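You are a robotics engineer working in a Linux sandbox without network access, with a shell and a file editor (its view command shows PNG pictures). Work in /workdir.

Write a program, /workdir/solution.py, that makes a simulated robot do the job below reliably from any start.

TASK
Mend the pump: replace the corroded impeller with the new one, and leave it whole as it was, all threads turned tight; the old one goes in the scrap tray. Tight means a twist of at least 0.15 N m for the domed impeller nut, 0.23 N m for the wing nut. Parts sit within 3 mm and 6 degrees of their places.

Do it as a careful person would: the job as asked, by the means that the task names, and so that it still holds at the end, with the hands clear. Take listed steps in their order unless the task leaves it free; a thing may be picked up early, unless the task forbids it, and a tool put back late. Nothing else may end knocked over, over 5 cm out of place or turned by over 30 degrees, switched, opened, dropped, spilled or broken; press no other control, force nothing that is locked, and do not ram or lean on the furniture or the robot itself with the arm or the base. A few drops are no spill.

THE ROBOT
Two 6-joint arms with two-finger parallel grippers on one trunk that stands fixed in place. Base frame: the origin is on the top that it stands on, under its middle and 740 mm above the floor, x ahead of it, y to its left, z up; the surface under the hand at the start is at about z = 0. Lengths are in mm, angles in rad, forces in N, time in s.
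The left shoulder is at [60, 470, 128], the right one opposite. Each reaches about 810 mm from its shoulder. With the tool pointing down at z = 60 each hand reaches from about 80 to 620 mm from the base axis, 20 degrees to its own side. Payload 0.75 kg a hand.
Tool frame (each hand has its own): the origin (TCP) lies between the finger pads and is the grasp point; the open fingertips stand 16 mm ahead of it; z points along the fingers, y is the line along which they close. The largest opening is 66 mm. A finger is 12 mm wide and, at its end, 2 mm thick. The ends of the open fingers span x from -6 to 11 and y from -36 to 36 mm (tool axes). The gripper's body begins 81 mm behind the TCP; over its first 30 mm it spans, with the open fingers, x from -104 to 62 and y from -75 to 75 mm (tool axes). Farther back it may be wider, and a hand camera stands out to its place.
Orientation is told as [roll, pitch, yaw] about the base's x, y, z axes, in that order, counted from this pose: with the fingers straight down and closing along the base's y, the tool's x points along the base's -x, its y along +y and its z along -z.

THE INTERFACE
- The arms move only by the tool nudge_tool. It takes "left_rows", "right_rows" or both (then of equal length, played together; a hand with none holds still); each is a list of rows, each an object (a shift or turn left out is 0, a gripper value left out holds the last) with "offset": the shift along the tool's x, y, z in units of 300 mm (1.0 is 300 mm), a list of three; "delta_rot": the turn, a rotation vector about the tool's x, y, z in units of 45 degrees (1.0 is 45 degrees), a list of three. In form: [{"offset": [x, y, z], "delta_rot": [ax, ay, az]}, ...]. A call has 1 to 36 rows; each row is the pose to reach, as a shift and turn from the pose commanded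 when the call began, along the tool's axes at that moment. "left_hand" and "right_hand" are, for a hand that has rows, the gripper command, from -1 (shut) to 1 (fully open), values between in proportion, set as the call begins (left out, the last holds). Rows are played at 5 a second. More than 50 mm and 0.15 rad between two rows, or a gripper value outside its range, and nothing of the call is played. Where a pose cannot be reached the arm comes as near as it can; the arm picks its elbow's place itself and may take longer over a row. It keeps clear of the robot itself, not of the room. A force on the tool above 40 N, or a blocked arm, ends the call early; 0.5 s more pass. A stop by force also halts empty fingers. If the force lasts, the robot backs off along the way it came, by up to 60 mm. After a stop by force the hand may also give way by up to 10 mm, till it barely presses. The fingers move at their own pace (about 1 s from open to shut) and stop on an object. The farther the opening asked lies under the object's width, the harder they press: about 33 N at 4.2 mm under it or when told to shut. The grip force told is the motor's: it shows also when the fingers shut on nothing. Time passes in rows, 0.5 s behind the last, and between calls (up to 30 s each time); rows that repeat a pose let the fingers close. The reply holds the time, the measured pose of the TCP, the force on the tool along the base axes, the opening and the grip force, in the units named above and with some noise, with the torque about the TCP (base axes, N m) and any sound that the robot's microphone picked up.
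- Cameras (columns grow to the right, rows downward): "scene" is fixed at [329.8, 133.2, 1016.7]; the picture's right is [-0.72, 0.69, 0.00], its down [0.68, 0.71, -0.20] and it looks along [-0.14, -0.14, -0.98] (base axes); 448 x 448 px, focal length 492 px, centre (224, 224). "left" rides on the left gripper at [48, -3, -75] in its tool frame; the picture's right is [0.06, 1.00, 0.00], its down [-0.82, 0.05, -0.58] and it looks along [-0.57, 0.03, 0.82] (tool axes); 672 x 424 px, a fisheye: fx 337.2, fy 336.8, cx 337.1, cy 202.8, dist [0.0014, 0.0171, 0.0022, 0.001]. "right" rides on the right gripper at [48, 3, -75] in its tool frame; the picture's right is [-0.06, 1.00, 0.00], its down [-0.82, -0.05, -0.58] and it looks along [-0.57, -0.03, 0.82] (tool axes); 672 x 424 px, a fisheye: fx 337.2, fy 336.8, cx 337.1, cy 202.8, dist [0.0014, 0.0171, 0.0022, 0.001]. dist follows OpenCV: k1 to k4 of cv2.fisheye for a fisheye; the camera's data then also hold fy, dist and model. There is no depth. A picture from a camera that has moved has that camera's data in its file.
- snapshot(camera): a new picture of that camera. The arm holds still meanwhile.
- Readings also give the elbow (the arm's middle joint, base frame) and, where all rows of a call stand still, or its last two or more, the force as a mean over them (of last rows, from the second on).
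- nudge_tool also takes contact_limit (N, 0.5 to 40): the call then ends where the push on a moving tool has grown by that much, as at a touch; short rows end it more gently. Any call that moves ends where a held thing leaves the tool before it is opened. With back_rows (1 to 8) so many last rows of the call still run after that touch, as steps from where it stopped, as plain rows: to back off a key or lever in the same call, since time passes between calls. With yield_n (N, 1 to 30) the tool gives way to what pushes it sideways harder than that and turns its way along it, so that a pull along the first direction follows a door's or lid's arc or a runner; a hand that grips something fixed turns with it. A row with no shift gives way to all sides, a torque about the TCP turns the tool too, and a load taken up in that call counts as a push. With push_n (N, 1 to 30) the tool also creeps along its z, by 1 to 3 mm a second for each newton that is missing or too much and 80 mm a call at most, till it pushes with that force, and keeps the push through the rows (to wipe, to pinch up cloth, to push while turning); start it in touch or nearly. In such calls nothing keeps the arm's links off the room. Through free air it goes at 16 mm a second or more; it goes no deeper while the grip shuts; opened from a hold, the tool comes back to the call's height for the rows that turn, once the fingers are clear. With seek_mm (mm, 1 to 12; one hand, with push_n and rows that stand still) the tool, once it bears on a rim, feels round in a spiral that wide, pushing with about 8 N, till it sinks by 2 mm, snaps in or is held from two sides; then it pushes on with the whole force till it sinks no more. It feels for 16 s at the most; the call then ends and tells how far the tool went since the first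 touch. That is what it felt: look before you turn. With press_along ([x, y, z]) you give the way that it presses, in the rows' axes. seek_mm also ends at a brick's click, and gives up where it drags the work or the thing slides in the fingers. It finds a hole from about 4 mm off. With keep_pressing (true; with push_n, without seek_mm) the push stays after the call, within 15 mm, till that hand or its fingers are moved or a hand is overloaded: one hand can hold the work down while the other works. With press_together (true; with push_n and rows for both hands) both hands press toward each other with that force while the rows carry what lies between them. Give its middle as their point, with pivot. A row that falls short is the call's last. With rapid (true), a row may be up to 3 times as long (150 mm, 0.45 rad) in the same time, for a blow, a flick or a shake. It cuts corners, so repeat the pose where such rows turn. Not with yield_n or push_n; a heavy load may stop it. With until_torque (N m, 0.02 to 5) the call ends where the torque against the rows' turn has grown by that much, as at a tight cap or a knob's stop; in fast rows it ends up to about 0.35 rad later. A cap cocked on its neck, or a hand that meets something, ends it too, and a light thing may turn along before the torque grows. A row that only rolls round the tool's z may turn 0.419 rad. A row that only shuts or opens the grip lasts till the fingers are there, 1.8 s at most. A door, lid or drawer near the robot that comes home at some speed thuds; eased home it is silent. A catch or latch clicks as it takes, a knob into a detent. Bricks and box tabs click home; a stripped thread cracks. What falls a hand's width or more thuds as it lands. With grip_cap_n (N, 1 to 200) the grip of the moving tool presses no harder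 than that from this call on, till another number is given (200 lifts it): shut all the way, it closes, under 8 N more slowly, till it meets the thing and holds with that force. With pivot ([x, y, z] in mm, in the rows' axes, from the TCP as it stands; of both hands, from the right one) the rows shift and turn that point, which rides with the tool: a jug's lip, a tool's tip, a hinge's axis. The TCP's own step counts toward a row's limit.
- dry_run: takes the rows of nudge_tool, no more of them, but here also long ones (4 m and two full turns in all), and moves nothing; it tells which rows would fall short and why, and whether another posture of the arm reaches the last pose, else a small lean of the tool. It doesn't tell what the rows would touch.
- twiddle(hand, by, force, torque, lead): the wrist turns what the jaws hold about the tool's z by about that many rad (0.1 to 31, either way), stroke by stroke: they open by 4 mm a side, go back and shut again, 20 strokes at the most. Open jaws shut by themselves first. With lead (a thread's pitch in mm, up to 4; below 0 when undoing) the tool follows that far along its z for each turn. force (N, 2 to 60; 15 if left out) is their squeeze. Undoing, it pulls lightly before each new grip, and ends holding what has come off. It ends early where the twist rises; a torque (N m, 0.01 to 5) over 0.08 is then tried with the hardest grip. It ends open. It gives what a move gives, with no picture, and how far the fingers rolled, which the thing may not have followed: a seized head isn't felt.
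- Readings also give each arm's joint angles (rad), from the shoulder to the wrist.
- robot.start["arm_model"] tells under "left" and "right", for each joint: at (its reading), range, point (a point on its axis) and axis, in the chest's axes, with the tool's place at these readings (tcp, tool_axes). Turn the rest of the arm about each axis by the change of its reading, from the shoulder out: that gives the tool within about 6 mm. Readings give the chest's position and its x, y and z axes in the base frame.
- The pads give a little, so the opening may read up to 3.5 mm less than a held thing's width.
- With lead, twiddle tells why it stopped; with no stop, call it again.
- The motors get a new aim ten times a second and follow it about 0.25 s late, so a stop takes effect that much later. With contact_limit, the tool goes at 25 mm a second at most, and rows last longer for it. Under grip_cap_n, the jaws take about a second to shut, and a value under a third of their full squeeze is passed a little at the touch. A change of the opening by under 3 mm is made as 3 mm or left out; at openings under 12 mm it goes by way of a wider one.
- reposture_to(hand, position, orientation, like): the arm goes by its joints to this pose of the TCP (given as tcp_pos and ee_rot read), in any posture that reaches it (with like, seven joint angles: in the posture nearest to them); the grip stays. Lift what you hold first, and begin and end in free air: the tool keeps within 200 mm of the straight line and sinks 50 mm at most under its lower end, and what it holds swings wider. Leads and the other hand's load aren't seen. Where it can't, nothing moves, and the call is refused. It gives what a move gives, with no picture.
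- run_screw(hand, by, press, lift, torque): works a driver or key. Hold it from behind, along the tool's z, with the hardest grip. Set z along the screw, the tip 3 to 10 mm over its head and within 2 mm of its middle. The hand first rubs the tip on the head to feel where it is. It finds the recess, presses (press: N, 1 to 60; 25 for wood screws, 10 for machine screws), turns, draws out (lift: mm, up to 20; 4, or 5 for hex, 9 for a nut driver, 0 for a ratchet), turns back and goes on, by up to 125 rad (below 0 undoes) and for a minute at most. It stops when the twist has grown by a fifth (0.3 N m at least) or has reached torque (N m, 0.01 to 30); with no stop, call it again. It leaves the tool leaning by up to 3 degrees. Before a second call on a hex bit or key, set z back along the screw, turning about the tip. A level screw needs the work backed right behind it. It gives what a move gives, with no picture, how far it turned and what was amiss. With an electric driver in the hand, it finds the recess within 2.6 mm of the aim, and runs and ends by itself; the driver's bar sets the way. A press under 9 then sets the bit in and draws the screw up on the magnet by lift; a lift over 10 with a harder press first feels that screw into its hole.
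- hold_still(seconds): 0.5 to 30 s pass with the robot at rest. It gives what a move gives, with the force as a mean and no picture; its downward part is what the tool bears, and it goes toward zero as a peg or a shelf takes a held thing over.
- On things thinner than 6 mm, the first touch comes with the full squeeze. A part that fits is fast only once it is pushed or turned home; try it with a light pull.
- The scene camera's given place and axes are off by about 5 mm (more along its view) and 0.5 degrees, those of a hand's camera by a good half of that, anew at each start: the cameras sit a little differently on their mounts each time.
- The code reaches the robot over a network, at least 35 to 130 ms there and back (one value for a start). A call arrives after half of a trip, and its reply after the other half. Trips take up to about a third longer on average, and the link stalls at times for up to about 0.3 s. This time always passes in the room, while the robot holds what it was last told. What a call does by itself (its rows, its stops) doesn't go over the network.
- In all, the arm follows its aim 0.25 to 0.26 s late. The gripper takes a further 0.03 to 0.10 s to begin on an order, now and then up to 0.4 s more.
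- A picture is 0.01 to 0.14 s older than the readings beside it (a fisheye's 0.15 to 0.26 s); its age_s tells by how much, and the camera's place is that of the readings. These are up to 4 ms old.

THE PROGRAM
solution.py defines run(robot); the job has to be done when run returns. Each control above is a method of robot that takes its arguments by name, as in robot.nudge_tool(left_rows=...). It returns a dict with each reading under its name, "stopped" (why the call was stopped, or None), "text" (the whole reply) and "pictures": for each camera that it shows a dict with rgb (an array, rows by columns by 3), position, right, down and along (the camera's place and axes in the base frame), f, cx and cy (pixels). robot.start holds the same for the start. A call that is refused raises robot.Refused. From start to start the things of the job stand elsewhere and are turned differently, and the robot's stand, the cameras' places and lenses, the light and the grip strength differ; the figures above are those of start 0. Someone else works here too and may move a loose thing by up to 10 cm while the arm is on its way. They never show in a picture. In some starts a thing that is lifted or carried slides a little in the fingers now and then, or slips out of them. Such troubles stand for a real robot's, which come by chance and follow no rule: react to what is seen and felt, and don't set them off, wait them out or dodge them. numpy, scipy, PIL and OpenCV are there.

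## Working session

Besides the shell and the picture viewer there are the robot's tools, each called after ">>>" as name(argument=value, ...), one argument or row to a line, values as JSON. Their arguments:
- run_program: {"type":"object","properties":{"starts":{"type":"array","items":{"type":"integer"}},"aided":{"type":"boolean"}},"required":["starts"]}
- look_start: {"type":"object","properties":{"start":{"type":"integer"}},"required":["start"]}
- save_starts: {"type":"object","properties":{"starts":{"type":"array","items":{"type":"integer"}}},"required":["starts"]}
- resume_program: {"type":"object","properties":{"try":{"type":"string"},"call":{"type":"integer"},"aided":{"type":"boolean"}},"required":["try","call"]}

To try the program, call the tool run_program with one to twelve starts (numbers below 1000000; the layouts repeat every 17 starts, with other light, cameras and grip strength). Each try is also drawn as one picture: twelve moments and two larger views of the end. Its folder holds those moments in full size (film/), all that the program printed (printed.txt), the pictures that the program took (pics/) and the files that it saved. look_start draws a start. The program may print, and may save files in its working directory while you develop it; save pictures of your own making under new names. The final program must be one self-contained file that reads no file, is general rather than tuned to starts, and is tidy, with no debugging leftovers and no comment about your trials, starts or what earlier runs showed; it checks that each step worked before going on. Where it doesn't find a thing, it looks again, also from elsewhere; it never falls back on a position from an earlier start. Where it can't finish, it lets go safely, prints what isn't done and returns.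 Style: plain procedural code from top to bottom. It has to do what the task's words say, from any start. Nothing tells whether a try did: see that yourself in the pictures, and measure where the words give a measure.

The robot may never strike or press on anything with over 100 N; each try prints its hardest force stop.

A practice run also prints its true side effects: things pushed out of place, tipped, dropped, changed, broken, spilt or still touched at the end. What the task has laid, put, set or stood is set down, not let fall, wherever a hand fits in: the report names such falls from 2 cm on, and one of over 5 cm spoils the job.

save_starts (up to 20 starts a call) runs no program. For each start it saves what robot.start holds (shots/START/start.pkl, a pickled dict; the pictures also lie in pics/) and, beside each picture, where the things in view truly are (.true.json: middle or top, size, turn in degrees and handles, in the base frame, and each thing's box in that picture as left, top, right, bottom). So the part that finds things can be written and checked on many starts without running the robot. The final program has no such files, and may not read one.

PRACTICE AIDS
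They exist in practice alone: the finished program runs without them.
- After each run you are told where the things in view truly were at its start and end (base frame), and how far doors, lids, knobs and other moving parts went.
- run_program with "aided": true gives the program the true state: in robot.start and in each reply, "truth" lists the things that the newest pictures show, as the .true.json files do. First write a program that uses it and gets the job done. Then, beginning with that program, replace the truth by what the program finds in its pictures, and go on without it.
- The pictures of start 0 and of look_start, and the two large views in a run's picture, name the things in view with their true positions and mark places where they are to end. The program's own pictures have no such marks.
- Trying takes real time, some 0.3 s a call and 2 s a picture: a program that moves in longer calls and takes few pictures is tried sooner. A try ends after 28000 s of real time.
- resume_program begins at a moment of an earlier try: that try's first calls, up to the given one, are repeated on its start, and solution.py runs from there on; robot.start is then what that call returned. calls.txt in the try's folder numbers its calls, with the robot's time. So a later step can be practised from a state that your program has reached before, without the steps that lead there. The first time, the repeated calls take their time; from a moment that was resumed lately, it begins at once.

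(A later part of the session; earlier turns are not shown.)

```bash
cd /workdir/dev; cat core.py
```

```text
"""Mend the pump: swap the corroded impeller for the new one and close the pump again."""
from types import SimpleNamespace

import cv2
import numpy as np
from numpy.linalg import inv, norm
from scipy.spatial import ConvexHull, cKDTree
from scipy.spatial.transform import Rotation

PI = np.pi
HANDS = ('left', 'right')
DOWN = np.diag([-1.0, 1.0, -1.0])
O = (0, 0)
JOINTS = [0, 1, 3, 4, 5, 6]
FRICTION = np.array([4.2, 8.0, 8.0, 3.0, 2.5, 4.0]) * 1e-3
S = SimpleNamespace()


class Failed(Exception):
    """A step that could not be done."""


class Mishap(Exception):
    """Something went wrong that another try may mend."""


# ---------------------------------------------------------------- poses

def rot(v):
    return cv2.Rodrigues(np.array(v, float))[0]


def rotvec(R):
    return Rotation.from_matrix(R).as_rotvec()


def frame(p=(0, 0, 0), R=np.eye(3)):
    T = np.eye(4)
    T[:3, :3], T[:3, 3] = R, p
    return T


def upright(p, yaw=0.0):
    return frame(p, rot([0, 0, yaw]))


def downward(p, yaw=0.0):
    return frame(p, rot([0, 0, yaw]) @ DOWN)


def apply(T, P):
    return np.asarray(P, float) @ T[:3, :3].T + T[:3, 3]


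def squared(M):
    u, _, v = np.linalg.svd(M)
    return u @ v


def twist(x, c=np.zeros(3)):
    """Shift x[:3] and turn x[3:] about the point c."""
    R = rot(x[3:])
    return frame(c - R @ c + x[:3], R)


def untwist(T, c=np.zeros(3)):
    return np.r_[apply(T, c) - c, rotvec(T[:3, :3])]


def gap(T, goal):
    """The shift and turn from T to the goal, in the base's axes."""
    return np.r_[goal[:3, 3] - T[:3, 3], rotvec(goal[:3, :3] @ T[:3, :3].T)]


def wrap(a, period=2 * PI):
    return (a + period / 2) % period - period / 2


def heading(T):
    """Yaw of a frame, upright or downward, taken from its y axis."""
    return np.arctan2(-T[0, 1], T[1, 1])


def lean(T):
    return np.arccos(np.clip(T[2, 2], -1, 1))


def raised(T, dz):
    return frame([0, 0, dz]) @ T


def backed(T, d):
    return T @ frame([0, 0, -d])


def at_height(T, z):
    return raised(T, z - T[2, 3])


def swung(T, yaw):
    """The pose turned about the vertical through its origin."""
    return frame(T[:3, 3], rot([0, 0, yaw]) @ T[:3, :3])


# ---------------------------------------------------------------- shapes
# An outline is an array of points with their tangents; a solid is a set of bounding planes.

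def arc(c, r, z, n, a0=0.0, a1=2 * PI):
    a = a0 + (a1 - a0) * (np.arange(n) + 0.5) / n
    return np.c_[c[0] + r * np.cos(a), c[1] + r * np.sin(a), np.full(n, z), -np.sin(a), np.cos(a), np.zeros(n)]


def line(a, b, n):
    a, b = np.array(a, float), np.array(b, float)
    return np.c_[a + np.outer((np.arange(n) + 0.5) / n, b - a), np.tile((b - a) / norm(b - a), (n, 1))]


def chain(points, n):
    return np.vstack([line(a, b, n) for a, b in zip(points, points[1:])])


def loop(xy, z, n):
    return np.vstack([line([*xy[i - 1], z], [*xy[i], z], n) for i in range(len(xy))])


def corners(x0, x1, y0, y1):
    return np.array([[x0, y0], [x1, y0], [x1, y1], [x0, y1]], float)


def lozenge(z, big=43.2, small=11.2):
    b = np.arccos((big - small) / STUD)
    c, s = np.cos(b), np.sin(b)
    half = np.vstack([arc((STUD, 0), small, z, 10, -b, b), line([STUD + small * c, small * s, z], [big * c, big * s, z], 20),
                      arc((0, 0), big, z, 22, b, PI - b), line([-big * c, big * s, z], [-STUD - small * c, small * s, z], 20)])
    return np.vstack([half, half * [-1, -1, 1, -1, -1, 1]])


def solid(P, grow=-0.5):
    planes = np.unique(np.round(ConvexHull(np.array(P, float)).equations, 4), axis=0)
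    planes[:, 3] -= grow
    return planes


def prism(xy, z0, z1, grow=-0.5):
    return solid([[p[0], p[1], z] for p in xy for z in (z0, z1)], grow)


def drum(c, r, z0, z1, grow=-0.5):
    return prism(arc(c, r, 0, 20), z0, z1, grow)


def moved_edges(T, M):
    return np.c_[apply(T, M[:, :3]), M[:, 3:] @ T[:3, :3].T]


def repeated(M, n):
    """An outline n times round the z axis."""
    return np.vstack([moved_edges(upright([0, 0, 0], 2 * PI * k / n), M) for k in range(n)])


def moved_solids(T, solids):
    back = inv(T)
    return [planes @ back for planes in solids]


def hidden(P, eye, solids):
    """Which of the points P a solid hides from the eye."""
    out = np.zeros(len(P), bool)
    for planes in solids:
        a, b = P @ planes[:, :3].T + planes[:, 3], eye @ planes[:, :3].T + planes[:, 3]
        t = a / np.where(a == b, 1e-9, a - b)
        enter = np.where((a > 0) & (b <= 0), t, 0).max(1)
        leave = np.where((a <= 0) & (b > 0), t, 1).min(1)
        out |= (enter < leave) & ~((a > 0) & (b > 0)).any(1)
    return out


def shape(edges, solids=(), posts=(), middle=(0, 0, 0)):
    """A thing's edges, what of it blocks the view, and its round posts (x, y, radius, foot, top)."""
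    return SimpleNamespace(edges=np.vstack(edges), solids=list(solids), posts=list(posts), middle=np.array(middle, float))


def joined(*placed):
    """Several shapes, each with its pose, as one."""
    return shape([moved_edges(T, s.edges) for s, T in placed],
                 [p for s, T in placed for p in moved_solids(T, s.solids)],
                 [(*apply(T, [x, y, 0])[:2], r, z0 + T[2, 3], z1 + T[2, 3]) for s, T in placed for x, y, r, z0, z1 in s.posts],
                 apply(placed[0][1], placed[0][0].middle))


def finger_edges(width):
    out = []
    for s in (-1, 1):
        y = s * width / 2
        out += [line([8.3, y, 16.3], [-1.25, y, 16.3], 14)[1:-1], line([-1.25, y, 16.3], [-19.67, y + s * 5.12, -35], 30),
                line([8.5, y + s * 2.03, 16.3], [15.77, y + s * 17.99, -20], 24)]
    return shape(out)


def finger_solids(width, grow=1.0):
    front = [(8.5, 0, 16.3), (-1.3, 0, 16.3), (8.5, 2, 16.3), (-1.3, 2, 16.3), (-24, 6, -47), (-24, 29, -47), (21, 29, -47), (21, 6, -47)]
    root = [(x, d, z) for x, z in ((-24, -47), (21, -47), (30, -55), (30, -81), (-24, -81)) for d in (6, 33)]
    return [solid([(x, s * (width / 2 + d), z) for x, d, z in part], grow) for s in (-1, 1) for part in (front, root)]


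# ---------------------------------------------------------------- pictures

def project(pic, P):
    """Pixels of points given in the camera's axes."""
    P = np.atleast_2d(P)
    if pic.dist is None:
        return P[:, :2] / np.maximum(P[:, 2:], 1e-3) * pic.f + pic.centre
    r = np.hypot(P[:, 0], P[:, 1]) + 1e-9
    a = np.arctan2(r, P[:, 2])
    return P[:, :2] * (a * np.polyval(pic.dist, a * a) / r)[:, None] * pic.f + pic.centre


def sight(pic, uv):
    """Unit rays of pixels, in the camera's axes."""
    m = (np.atleast_2d(uv) - pic.centre) / pic.f
    if pic.dist is None:
        return np.c_[m, np.ones(len(m))] / np.sqrt(1 + (m * m).sum(1))[:, None]
    a = r = norm(m, axis=1) + 1e-9
    for _ in range(8):
        a = r / np.polyval(pic.dist, a * a)
    return np.c_[m * (np.sin(a) / r)[:, None], np.cos(a)]


def on_level(pic, uv, z):
    """Where the rays of pixels meet the height z."""
    d = sight(pic, uv) @ pic.pose[:3, :3].T
    return pic.pose[:3, 3] + d * ((z - pic.pose[2, 3]) / np.minimum(d[:, 2], -1e-3))[:, None]


def in_picture(pic, uv, margin=3):
    return ((uv > margin) & (uv < np.array(pic.rgb.shape[1::-1]) - 1 - margin)).all(1)


def picture(raw, hand=None):
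    pic = SimpleNamespace(rgb=np.asarray(raw['rgb']), hand=hand, centre=np.array([raw['cx'], raw['cy']]),
                          blocks=[], grain=None, tints=None)
    pic.f = np.array([raw['f'], raw.get('fy', raw['f'])])
    pic.dist = np.r_[np.array(raw['dist'])[::-1], 1.0] if 'dist' in raw else None
    pic.pose = pic.told = frame(raw['position'], squared(np.array([raw['right'], raw['down'], raw['along']]).T))
    pic.tones = cv2.GaussianBlur(16 * np.sqrt(pic.rgb.astype(np.float32) + 4), (0, 0), 0.7)
    if hand:
        pic.q, pic.width = S.arms[hand].q, S.now[hand + '_width']
        place_camera(pic)
    return pic


def place_camera(pic):
    """Give a hand's picture its camera pose by the present calibration."""
    pic.pose = camera_pose(pic, S.x)
    pic.mount = mount(pic.hand, S.x)
    pic.tool = pic.pose @ inv(pic.mount)
    pic.blocks = moved_solids(inv(pic.mount), finger_solids(pic.width))


def snapshot(camera):
    raw = S.robot.snapshot(camera=camera)['pictures'][camera]
    return picture(raw, camera if camera in HANDS else None)


def outline(eye, thing):
    """A thing's edges, with the flanks of its round posts as the eye sees them."""
    parts = [thing.edges]
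    for x, y, r, z0, z1 in thing.posts:
        d = eye[:2] - [x, y]
        if norm(d) > 1.3 * r:
            for a in np.arctan2(d[1], d[0]) + np.array([-1, 1]) * np.arccos(r / norm(d)):
                p = [x + r * np.cos(a), y + r * np.sin(a)]
                parts.append(line([*p, z0], [*p, z1], 8))
    return np.vstack(parts)


def in_view(pic, T, thing):
    """The outline of a thing at T (in the camera's axes) that this picture can show."""
    eye = inv(T)[:3, 3]
    M = outline(eye, thing)
    uv, _, stretch = drawn(pic, T, M)
    M = M[in_picture(pic, uv) & (stretch * norm(M[:, :3] - eye, axis=1) > 0.25 * pic.f[0])]
    return M[~hidden(M[:, :3], eye, thing.solids + moved_solids(inv(T), pic.blocks))]


def drawn(pic, T, M):
    """Pixels, normals and pixels per millimetre of an outline."""
    P = apply(T, M[:, :3])
    uv = project(pic, P)
    t = (project(pic, P + 0.1 * M[:, 3:] @ T[:3, :3].T) - uv) * 10
    stretch = norm(t, axis=1) + 1e-9
    return uv, np.c_[-t[:, 1], t[:, 0]] / stretch[:, None], stretch


def nearest_edges(pic, uv, n, sigma):
    """Distance along each normal to the likeliest edge, and a weight for it."""
    reach = int(2.5 * sigma + 2)
    s = np.arange(-reach, reach + 0.1, 0.5)
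    cut = 0
    for side in (-1.5, 0, 1.5):
        q = (uv[:, None] + s[None, :, None] * n[:, None] + side * (n[:, ::-1] * [1, -1])[:, None]).astype(np.float32)
        cut = cut + cv2.remap(pic.tones, q[..., 0], q[..., 1], cv2.INTER_LINEAR, borderMode=cv2.BORDER_REPLICATE) / 3
    s, m = s[2:-2], norm(cut[:, 4:] - cut[:, :-4], axis=2) / 2
    mid = m[:, 1:-1]
    merit = np.where((mid >= m[:, :-2]) & (mid > m[:, 2:]) & (mid > 2.5), np.sqrt(mid) * np.exp(-0.5 * (s[1:-1] / sigma) ** 2), 0)
    i, j = np.arange(len(uv)), merit.argmax(1) + 1
    a, b, c = m[i, j - 1], m[i, j], m[i, j + 1]
    weight = np.where(merit.max(1) > 0, np.minimum(b / 12, 1), 0)
    return np.where(weight > 0, s[j] + 0.25 * (a - c) / np.minimum(a - 2 * b + c, -1e-6), 0), weight


def refine(pic, T, thing, spread, sigmas=(3, 2, 1.5, 1, 1, 1), about=None):
    """Fit the pose T (in the camera's axes) of a thing to the picture's edges; spread is its doubt about the pose `about`."""
    c = thing.middle
    prior = inv(np.diag(np.square(spread)) if np.ndim(spread) == 1 else spread)
    back = inv(T if about is None else about)
    steps = np.diag([1e-2] * 3 + [1e-4] * 3)
    for sigma in sigmas:
        M = in_view(pic, T, thing)
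        if len(M) < 12:
            return SimpleNamespace(T=T, score=0.0, count=0, merit=0.0)
        uv, n, _ = drawn(pic, T, M)
        off, weight = nearest_edges(pic, uv, n, sigma)
        J = np.array([((project(pic, apply(T @ twist(e, c), M[:, :3])) - uv) * n).sum(1) / e.sum() for e in steps]).T
        x0, x = untwist(back @ T, c), np.zeros(6)
        for _ in range(5):
            w = 0.5 * weight / (1 + ((off - J @ x) / (0.5 * sigma)) ** 2) / sigma ** 2
            info = J.T @ (J * w[:, None])
            x = np.linalg.solve(info + prior, J.T @ (w * off) - prior @ x0)
        T = T @ twist(x, c)
    score = np.mean(np.sqrt(weight) * np.exp(-0.5 * ((off - J @ x) / 0.7) ** 2))
    return SimpleNamespace(T=T, score=score, count=len(M), merit=(score - 0.25) * len(M), info=info, edges=M)


def best_shifts(pic, T, thing, reach, keep=1):
    """Slide a thing's outline over the picture: the best matches, each as (merit, pose)."""
    if pic.grain is None:
        gx, gy = (cv2.Sobel(pic.tones, cv2.CV_32F, *d) / 8 for d in ((1, 0), (0, 1)))
        a, b, c = (gx * gx).sum(2), (gx * gy).sum(2), (gy * gy).sum(2)
        pic.grain = cv2.GaussianBlur(np.dstack([a - c, 2 * b]) / (a + c + 30)[..., None], (0, 0), 1.2)
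    M = in_view(pic, T, thing)
    if len(M) < 12:
        return []
    uv, n, _ = drawn(pic, T, M[::1 + len(M) // 200])
    grain = cv2.copyMakeBorder(pic.grain, reach, reach, reach, reach, cv2.BORDER_CONSTANT)
    size = 2 * reach + 1
    merit = np.zeros((size, size), np.float32)
    for (u, v), (a, b) in zip(np.round(uv).astype(int), n):
        merit += grain[v:v + size, u:u + size] @ np.float32([a * a - b * b, 2 * a * b]) / len(uv)
    out, middle = [], apply(T, thing.middle)
    for _ in range(keep):
        v, u = np.unravel_index(merit.argmax(), merit.shape)
        ray = sight(pic, project(pic, middle) + [u - reach, v - reach])[0]
        out.append((merit[v, u] * np.sqrt(len(M)), frame(ray * norm(middle) - middle) @ T))
        merit[max(v - 4, 0):v + 5, max(u - 4, 0):u + 5] = -1
    return out


def search(pic, guesses, thing, reach, spread, tries=4):
    """The best fit of a thing near any of the guessed poses (in the camera's axes)."""
    found = sorted((m for T in guesses for m in best_shifts(pic, T, thing, reach, 2)), key=lambda m: -m[0])
    fits = [refine(pic, T, thing, spread, (4, 3, 2, 1.5, 1, 1, 1)) for _, T in found[:tries]]
    return max(fits, key=lambda f: f.merit, default=SimpleNamespace(T=guesses[0], score=0.0, count=0, merit=0.0))


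# ---------------------------------------------------------------- the arms
# S.x holds, for each arm, six joint offsets, two sags and six errors of the camera's mount; then the pump's x, y and yaw.

def forward(hand, q):
    """The tool's pose at these joint angles, and its Jacobian."""
    arm = S.arms[hand]
    T, axes = S.chest, []
    for axis, point, turn in zip(arm.axes, arm.points, q - arm.at):
        axes.append((T[:3, :3] @ axis, apply(T, point)))
        T = T @ twist(np.r_[0, 0, 0, axis * turn], point)
    T = T @ arm.tool
    a, p = np.array(axes).transpose(1, 0, 2)
    return T, np.hstack([np.cross(a, T[:3, 3] - p), a]).T


def read_joints(hand):
    """Joint angles from the pose reading, which is finer than the joints' own."""
    goal = read_pose(hand)
    q = np.array(S.now[hand + '_joint angles'])[JOINTS]
    weights = np.array([1, 1, 1, 100, 100, 100])
    for _ in range(3):
        T, J = forward(hand, q)
        J = J * weights[:, None]
        q = q + np.linalg.solve(J.T @ J + 100 * np.eye(6), J.T @ (gap(T, goal) * weights))
    return q


def read_pose(hand):
    return frame(S.now[hand + '_tcp_pos'], Rotation.from_euler('xyz', S.now[hand + '_ee_rot']).as_matrix() @ DOWN)


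def true_pose(hand, q, x):
    """The tool's pose and Jacobian at these readings, with the joints' offsets and sag."""
    own = x[14 * HANDS.index(hand):]
    q = q + own[:6]
    lever = forward(hand, q)[1][2, 1:3] / 400
    return forward(hand, q + np.r_[0, own[6:8] * lever, 0, 0, 0])


def mount(hand, x):
    return twist(x[14 * HANDS.index(hand) + 8:][:6], S.arms[hand].mount[:3, 3]) @ S.arms[hand].mount


def camera_pose(pic, x):
    read = pic.told @ inv(S.arms[pic.hand].mount)
    return true_pose(pic.hand, pic.q, x)[0] @ inv(forward(pic.hand, pic.q)[0]) @ read @ mount(pic.hand, x)


def tool(hand):
    return true_pose(hand, S.arms[hand].q, S.x)[0]


def pump_pose(x=None):
    x = S.x if x is None else x
    return upright([x[28], x[29], 0], x[30])


def foresee(expect, c):
    """How the pose expect(x) changes with the calibration, as twists about c."""
    T = expect(S.x)
    back = inv(T)
    steps = np.diag(np.where(np.diag(S.P) > 0.1, 1e-2, 1e-4))
    return T, np.array([untwist(back @ expect(S.x + e), c) / e.sum() for e in steps]).T


def learn(expect, fit, c, slack):
    """Take a fitted pose into the calibration (an iterated Kalman step)."""
    noise = inv(fit.info + np.diag([1e-3] * 3 + [1.0] * 3)) + np.diag(np.square(slack))
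    before = S.x
    for _ in range(2):
        T, H = foresee(expect, c)
        gain = S.P @ H.T @ inv(H @ S.P @ H.T + noise)
        S.x = before + gain @ (untwist(inv(T) @ fit.T, c) + H @ (S.x - before))
    S.P = S.P - gain @ H @ S.P


def solve_arm(hand, goal, q):
    """The readings at which the tool truly stands at the goal, going on from q; None if out of reach."""
    for _ in range(25):
        T, J = true_pose(hand, q, S.x)
        miss = gap(T, goal)
        if norm(miss[:3]) < 0.02 and norm(miss[3:]) < 1e-4:
            limits = S.arms[hand].limits
            return q if ((q > limits[:, 0] + 0.04) & (q < limits[:, 1] - 0.04)).all() and q[2] > 0.2 else None
        step = np.linalg.lstsq(J, miss, rcond=None)[0]
        q = q + step * min(1, 0.4 / np.abs(step).max())
    return None


def call(control, **arguments):
    reply = getattr(S.robot, control)(**arguments)
    S.now.update(reply)
    for hand in HANDS:
        S.arms[hand].q = read_joints(hand)
    return reply


def as_row(T):
    return {'offset': (T[:3, 3] / 300).tolist(), 'delta_rot': (rotvec(T[:3, :3]) / (PI / 4)).tolist()}


def nudge(hand, rows, opening=None, **options):
    if opening is not None:
        options[hand + '_hand'] = float(np.clip(opening / 33 - 1, -1, 1))
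    reply = call('nudge_tool', **{hand + '_rows': rows}, **options)
    stopped = reply['stopped'] or next((key for key in reply if 'out of reach' in key), None)
    if stopped:
        lose_aim(hand)
    part = load(hand)
    if part and reply[hand + '_width'] < 6:
        part.T, part.hand, part.lost = where(part), None, True
        raise Mishap(f'the {part.name} slipped out of the fingers')
    if stopped:
        raise Mishap(stopped)
    return reply


def send(hand, aims, **options):
    """Command these joint angles in turn, with rows put in where a step would be too long."""
    arm = S.arms[hand]
    steps = [arm.aim]
    for aim in aims:
        step = gap(forward(hand, steps[-1])[0], forward(hand, aim)[0])
        steps += list(np.linspace(steps[-1], aim, int(max(norm(step[:3]) / 45, norm(step[3:]) / 0.14)) + 2)[1:])
    for i in range(1, len(steps), 36):
        back = inv(forward(hand, arm.aim)[0])
        reply = nudge(hand, [as_row(back @ forward(hand, aim)[0]) for aim in steps[i:i + 36]], **options)
        arm.aim = steps[i:i + 36][-1]
    return reply


def play(hand, path, free=True, **options):
    """Lead the joints through a path, each commanded ahead by its droop and friction, and learn these from where they end."""
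    arm = S.arms[hand]
    start, last, aims, side = arm.q, arm.q, [arm.aim], np.zeros(6)
    for point in path:
        going = np.abs(point - last) > 0.0007
        side, last = np.where(going, np.sign(point - last), side), np.where(going, point, last)
        aims.append(np.where(going, point + arm.lead[:, 0] + side * arm.lead[:, 1], aims[-1]))
    reply = send(hand, aims[1:], **options)
    if free and norm(forward(hand, arm.q)[1][:3] @ (arm.aim - arm.q - arm.lead[:, 0])) > 25:
        if norm(reply[hand + '_wrist_force']) < 10:
            lose_aim(hand)
        raise Mishap(f'the {hand} hand does not get where it is sent')
    arm.doubt[:, 0, 0] += 3e-4 ** 2 + (0.008 * np.abs(arm.q - start)[:5].max()) ** 2
    for j in np.flatnonzero(side) if free else []:
        H = np.array([1, side[j]])
        gain = arm.doubt[j] @ H / (H @ arm.doubt[j] @ H + 1.3e-3 ** 2)
        arm.lead[j] += gain * (arm.aim[j] - arm.q[j] - H @ arm.lead[j])
        arm.doubt[j] -= np.outer(gain, H @ arm.doubt[j])
    arm.lead[:, 1] = np.clip(arm.lead[:, 1], 0.3 * FRICTION, 1.8 * FRICTION)
    return reply


def relax(hand, rows=1, **options):
    """Command the pose that the hand has, so that it presses on nothing."""
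    arm = S.arms[hand]
    return send(hand, [arm.q + arm.lead[:, 0]] * rows, **options)


def lose_aim(hand):
    """After a stop the commanded pose is known only roughly."""
    arm = S.arms[hand]
    arm.aim = arm.q + arm.lead[:, 0]
    arm.doubt[:, 0, 0] += 0.01 ** 2


def route(hand, goal, step, start=None, q=None):
    """Joint angles along the straight way to the goal, rolling whichever way the wrist allows; None if there is none."""
    start = tool(hand) if start is None else start
    q = S.arms[hand].q if q is None else q
    D = start[:3, :3].T @ goal[:3, :3]
    roll = np.arctan2(D[1, 0] - D[0, 1], D[0, 0] + D[1, 1])
    tip = rotvec(D @ rot([0, 0, -roll]))
    shift = goal[:3, 3] - start[:3, 3]
    for roll in (roll, roll - np.copysign(2 * PI, roll)):
        n = int(max(norm(shift) / step, np.hypot(norm(tip), roll) / 0.11)) + 1
        path = [q]
        for s in np.arange(1, n + 1) / n:
            between = frame(start[:3, 3] + s * shift, start[:3, :3] @ rot(s * tip) @ rot([0, 0, s * roll]))
            path.append(solve_arm(hand, between, path[-1]))
            if path[-1] is None:
                break
        else:
            return path[1:]
    return None


def move(hand, goal, step=30.0, **options):
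    """Go straight to the goal."""
    path = route(hand, goal, step)
    if path is None:
        raise Mishap(f'the {hand} arm cannot reach {goal[:3, 3].round()}')
    return play(hand, path + path[-1:] * (2 if len(path) > 1 else 1), **options)


def trim(hand, goal, deep, point=(0, 0, 15)):
    """Correct until a point of the tool is over its goal, and within `deep` of its height. The fine part falls to few joints, as each one sticks."""
    arm = S.arms[hand]
    for _ in range(4):
        T, J = true_pose(hand, arm.q, S.x)
        miss = apply(goal, point) - apply(T, point)
        if norm(miss[:2]) > 3.5 or abs(miss[2]) > 5 or norm(gap(T, goal)[3:]) > 0.03:
            move(hand, goal, 8)
        elif norm(miss[:2]) > 0.6 or abs(miss[2]) > deep:
            joints = [3, 4, 1][:2 + int(abs(miss[2]) > deep)]
            swing = (J[:3] + np.cross(J[3:].T, T[:3, :3] @ point).T)[:len(joints), joints]
            step = np.zeros(6)
            step[joints] = np.linalg.solve(swing.T @ swing + 100 * np.eye(len(joints)), swing.T @ miss[:len(joints)])
            play(hand, [arm.q + step] * 2)
        else:
            return


def spin(hand):
    """Which way the last joint turns when the tool rolls forward."""
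    T, J = forward(hand, S.arms[hand].q)
    return np.sign(J[3:, 5] @ T[:3, 2])


def roll(hand, angle, pitch=0.0, step=0.39, wait=0, about=0.0, **options):
    """Roll the tool about a line `about` mm along its x, following a thread of this pitch; a positive angle screws in."""
    arm = S.arms[hand]
    n = int(abs(angle) / step) + 1
    turned = lambda a: twist(np.array([0, 0, a * pitch / (2 * PI), 0, 0, a]), np.array([about, 0, 0]))
    rows = [{'offset': (turned(a)[:3, 3] / 300).tolist(), 'delta_rot': [0, 0, a * 4 / PI]} for a in np.arange(1, n + 1) * angle / n]
    reply = nudge(hand, [{}] * wait + rows, **options)
    goal = forward(hand, arm.aim)[0] @ turned(angle)
    arm.aim = arm.aim + [0, 0, 0, 0, 0, spin(hand) * angle]
    for _ in range(2):
        T, J = forward(hand, arm.aim)
        arm.aim = arm.aim + np.linalg.solve(J, gap(T, goal))
    return reply


def wake(robot):
    S.robot, S.now, S.arms = robot, dict(robot.start), {}
    S.chest = frame(np.round(S.now['chest position']), squared(np.array(S.now['chest axes']).T))
    for hand in HANDS:
        model = S.now['arm_model'][hand]
        axes, points, at, limits = (np.array(model[k], float)[JOINTS] for k in ('axis', 'point', 'at', 'range'))
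        S.arms[hand] = SimpleNamespace(axes=axes / norm(axes, axis=1)[:, None], points=points, at=at, limits=limits,
                                       q=at, aim=at, lead=np.c_[np.zeros(6), FRICTION],
                                       doubt=np.array([np.diag([0.01, 0.3 * f]) ** 2 for f in FRICTION]),
                                       tool=frame(model['tcp'], squared(np.array(model['tool_axes']).T)),
                                       mount=inv(read_pose(hand)) @ picture(S.now['pictures'][hand]).told)
        S.arms[hand].q = S.arms[hand].aim = read_joints(hand)
    S.x, S.dice = np.zeros(31), np.random.default_rng(0)
    S.P = np.diag(np.square(2 * [0.015, 0.015, 0.02, 0.05, 0.05, 0.06, 0.01, 0.01, 2.5, 2.5, 2.5, 0.005, 0.005, 0.005] + [30, 30, 0.2]))


def calibrate_mount(pic):
    """Find how the camera sits on the hand from the outline of the open fingers."""
    fingers = finger_edges(pic.width)
    pic.blocks = []
    fit = search(pic, [frame([0, 0, dz]) @ inv(pic.mount) for dz in (-4, 0, 4)], fingers, 22, [3, 3, 3, 0.006, 0.006, 0.006])
    if fit.score > 0.6:
        learn(lambda x: inv(mount(pic.hand, x)), fit, fingers.middle, [0.1, 0.1, 0.1, 0.002, 0.002, 0.002])
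    return fit.score > 0.6


# ---------------------------------------------------------------- the parts
# The pump's frame: origin on the bench under the shaft, x along the studs, y toward the outlet.

STUD = 58.0
BOLTS = [(a * 55, b * 50.2) for a in (-1, 1) for b in (-1, 1)]
MOTOR = shape([loop(corners(-66.5, 66.5, -61.7, 61.7), z, 24) for z in (0, 6)] + [lozenge(85)[::2]]
              + [loop(arc(c, 6.8, 0, 6, -PI / 6, 11 * PI / 6)[:, :2], 12.2, 2) for c in BOLTS],
              [prism(corners(-66.5, 66.5, -61.7, 61.7), -5, 6, -0.3), drum(O, 44, 6, 85), prism(lozenge(0)[::4], 85, 96),
               prism(corners(-19, 19, -61, -40), 28, 72)], middle=(0, 0, 125))
CASING = shape([lozenge(28.7), arc(O, 17.6, 56.5, 50), arc(O, 13.9, 56.5, 44), loop(corners(-3.1, 3.1, -43.6, -30), 29.8, 4)],
               [prism(lozenge(0)[::4], 0, 6), prism(lozenge(0)[::4], 25.5, 28.7), drum(O, 42, 0, 28.7), drum(O, 17.6, 28, 56.5),
                prism(corners(-10, 10, 40, 66), 5, 25), drum((STUD, 0), 9, 0, 31), drum((-STUD, 0), 9, 0, 31)],
               [(0, 0, 17.6, 31, 55)], (0, 0, 40))
WING_HUB = shape([arc(O, 8.4, 10.0, 24)], [drum(O, 8.5, 0, 10), prism(corners(-17, 17, -2, 2), 4, 22)], middle=(0, 0, 10))
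STUDS = [(STUD, 0), (-STUD, 0)]
FLANGE = shape([lozenge(96, 41.6, 10.8), arc(O, 41.3, 96, 80), arc(O, 35.45, 97.6, 80)] + [arc(c, 2.9, 138.1, 12) for c in STUDS],
               [drum(c, 4, 96, 137.3, -0.3) for c in STUDS], [(*c, 4, 98, 137) for c in STUDS])
SHAFT = shape([arc(O, 13.6, 107.2, 30), arc(O, 6.1, 125.7, 20), arc(O, 2.9, 137.5, 12)],
              [drum(O, 6.1, 96, 125.7, -0.3), drum(O, 4, 96, 136.7, -0.3)], [(0, 0, 6.1, 108, 124.7), (0, 0, 4, 127.7, 136.5)])
EAR = [(5.8, 10.0), (12.3, 21.9), (16.8, 20.7), (16.7, 12.3), (10.9, 4.2)]
WING_NUT = shape([arc(O, r, z, n) for r, n in ((8.3, 40), (4.2, 24)) for z in (0, 10)]
                 + [repeated(chain([(x, y, z) for x, z in EAR], 7), 2) for y in (-1.65, 1.65)]
                 + [repeated(line((x, -1.65, z), (x, 1.65, z), 3), 2) for x, z in EAR[1:4]],
                 [drum(O, 8.3, 0, 10, -0.3)] + [solid([(s * x, y, z) for x, z in EAR for y in (-1.65, 1.65)], -0.3) for s in (-1, 1)],
                 [(0, 0, 8.3, 0, 10)], (0, 0, 10))
DOMED_NUT = shape([arc(O, 10.0, 0, 40), arc(O, 4.2, 0, 44), arc(O, 10.1, 12.8, 40), arc(O, 8.6, 16.6, 40), arc(O, 8, 19, 4)],
                  [drum(O, 10.1, 0, 12.8, -0.3), drum(O, 8.6, 12, 16.6, -0.3)], [(0, 0, 10.1, 0, 12.8)], (0, 0, 10))
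VANE = np.array([(12.0, 0.25, 10.3), (16.55, 4.35, 10.3), (19.45, 11.85, 10.3), (18.05, 19.6, 10.3)])
KEYWAY = chain([(6, 3, 20.3), (8.4, 3, 20.3), (8.4, -3, 20.3), (6, -3, 20.3)], 4)
BORE = np.vstack([KEYWAY, arc(O, 6.7, 20.3, 24, 0.46, 2 * PI - 0.46)])
IMPELLER = shape([arc(O, 27.55, 3, 70), arc(O, 27.55, 0, 70), arc(O, 11.2, 20.3, 44), BORE, BORE * [1, 1, 0, 1, 1, 1]]
                 + [repeated(chain(VANE, 4) + s * np.pad(np.cross(chain(VANE, 4)[:, 3:], [0, 0, 1.2]), ((0, 0), (0, 3))), 6) for s in (-1, 1)],
                 [drum(O, 11.2, 0, 20.3, -0.3), drum(O, 27.55, 0, 3, -0.3)], [(0, 0, 11.2, 10, 20)], (0, 0, 10))
```

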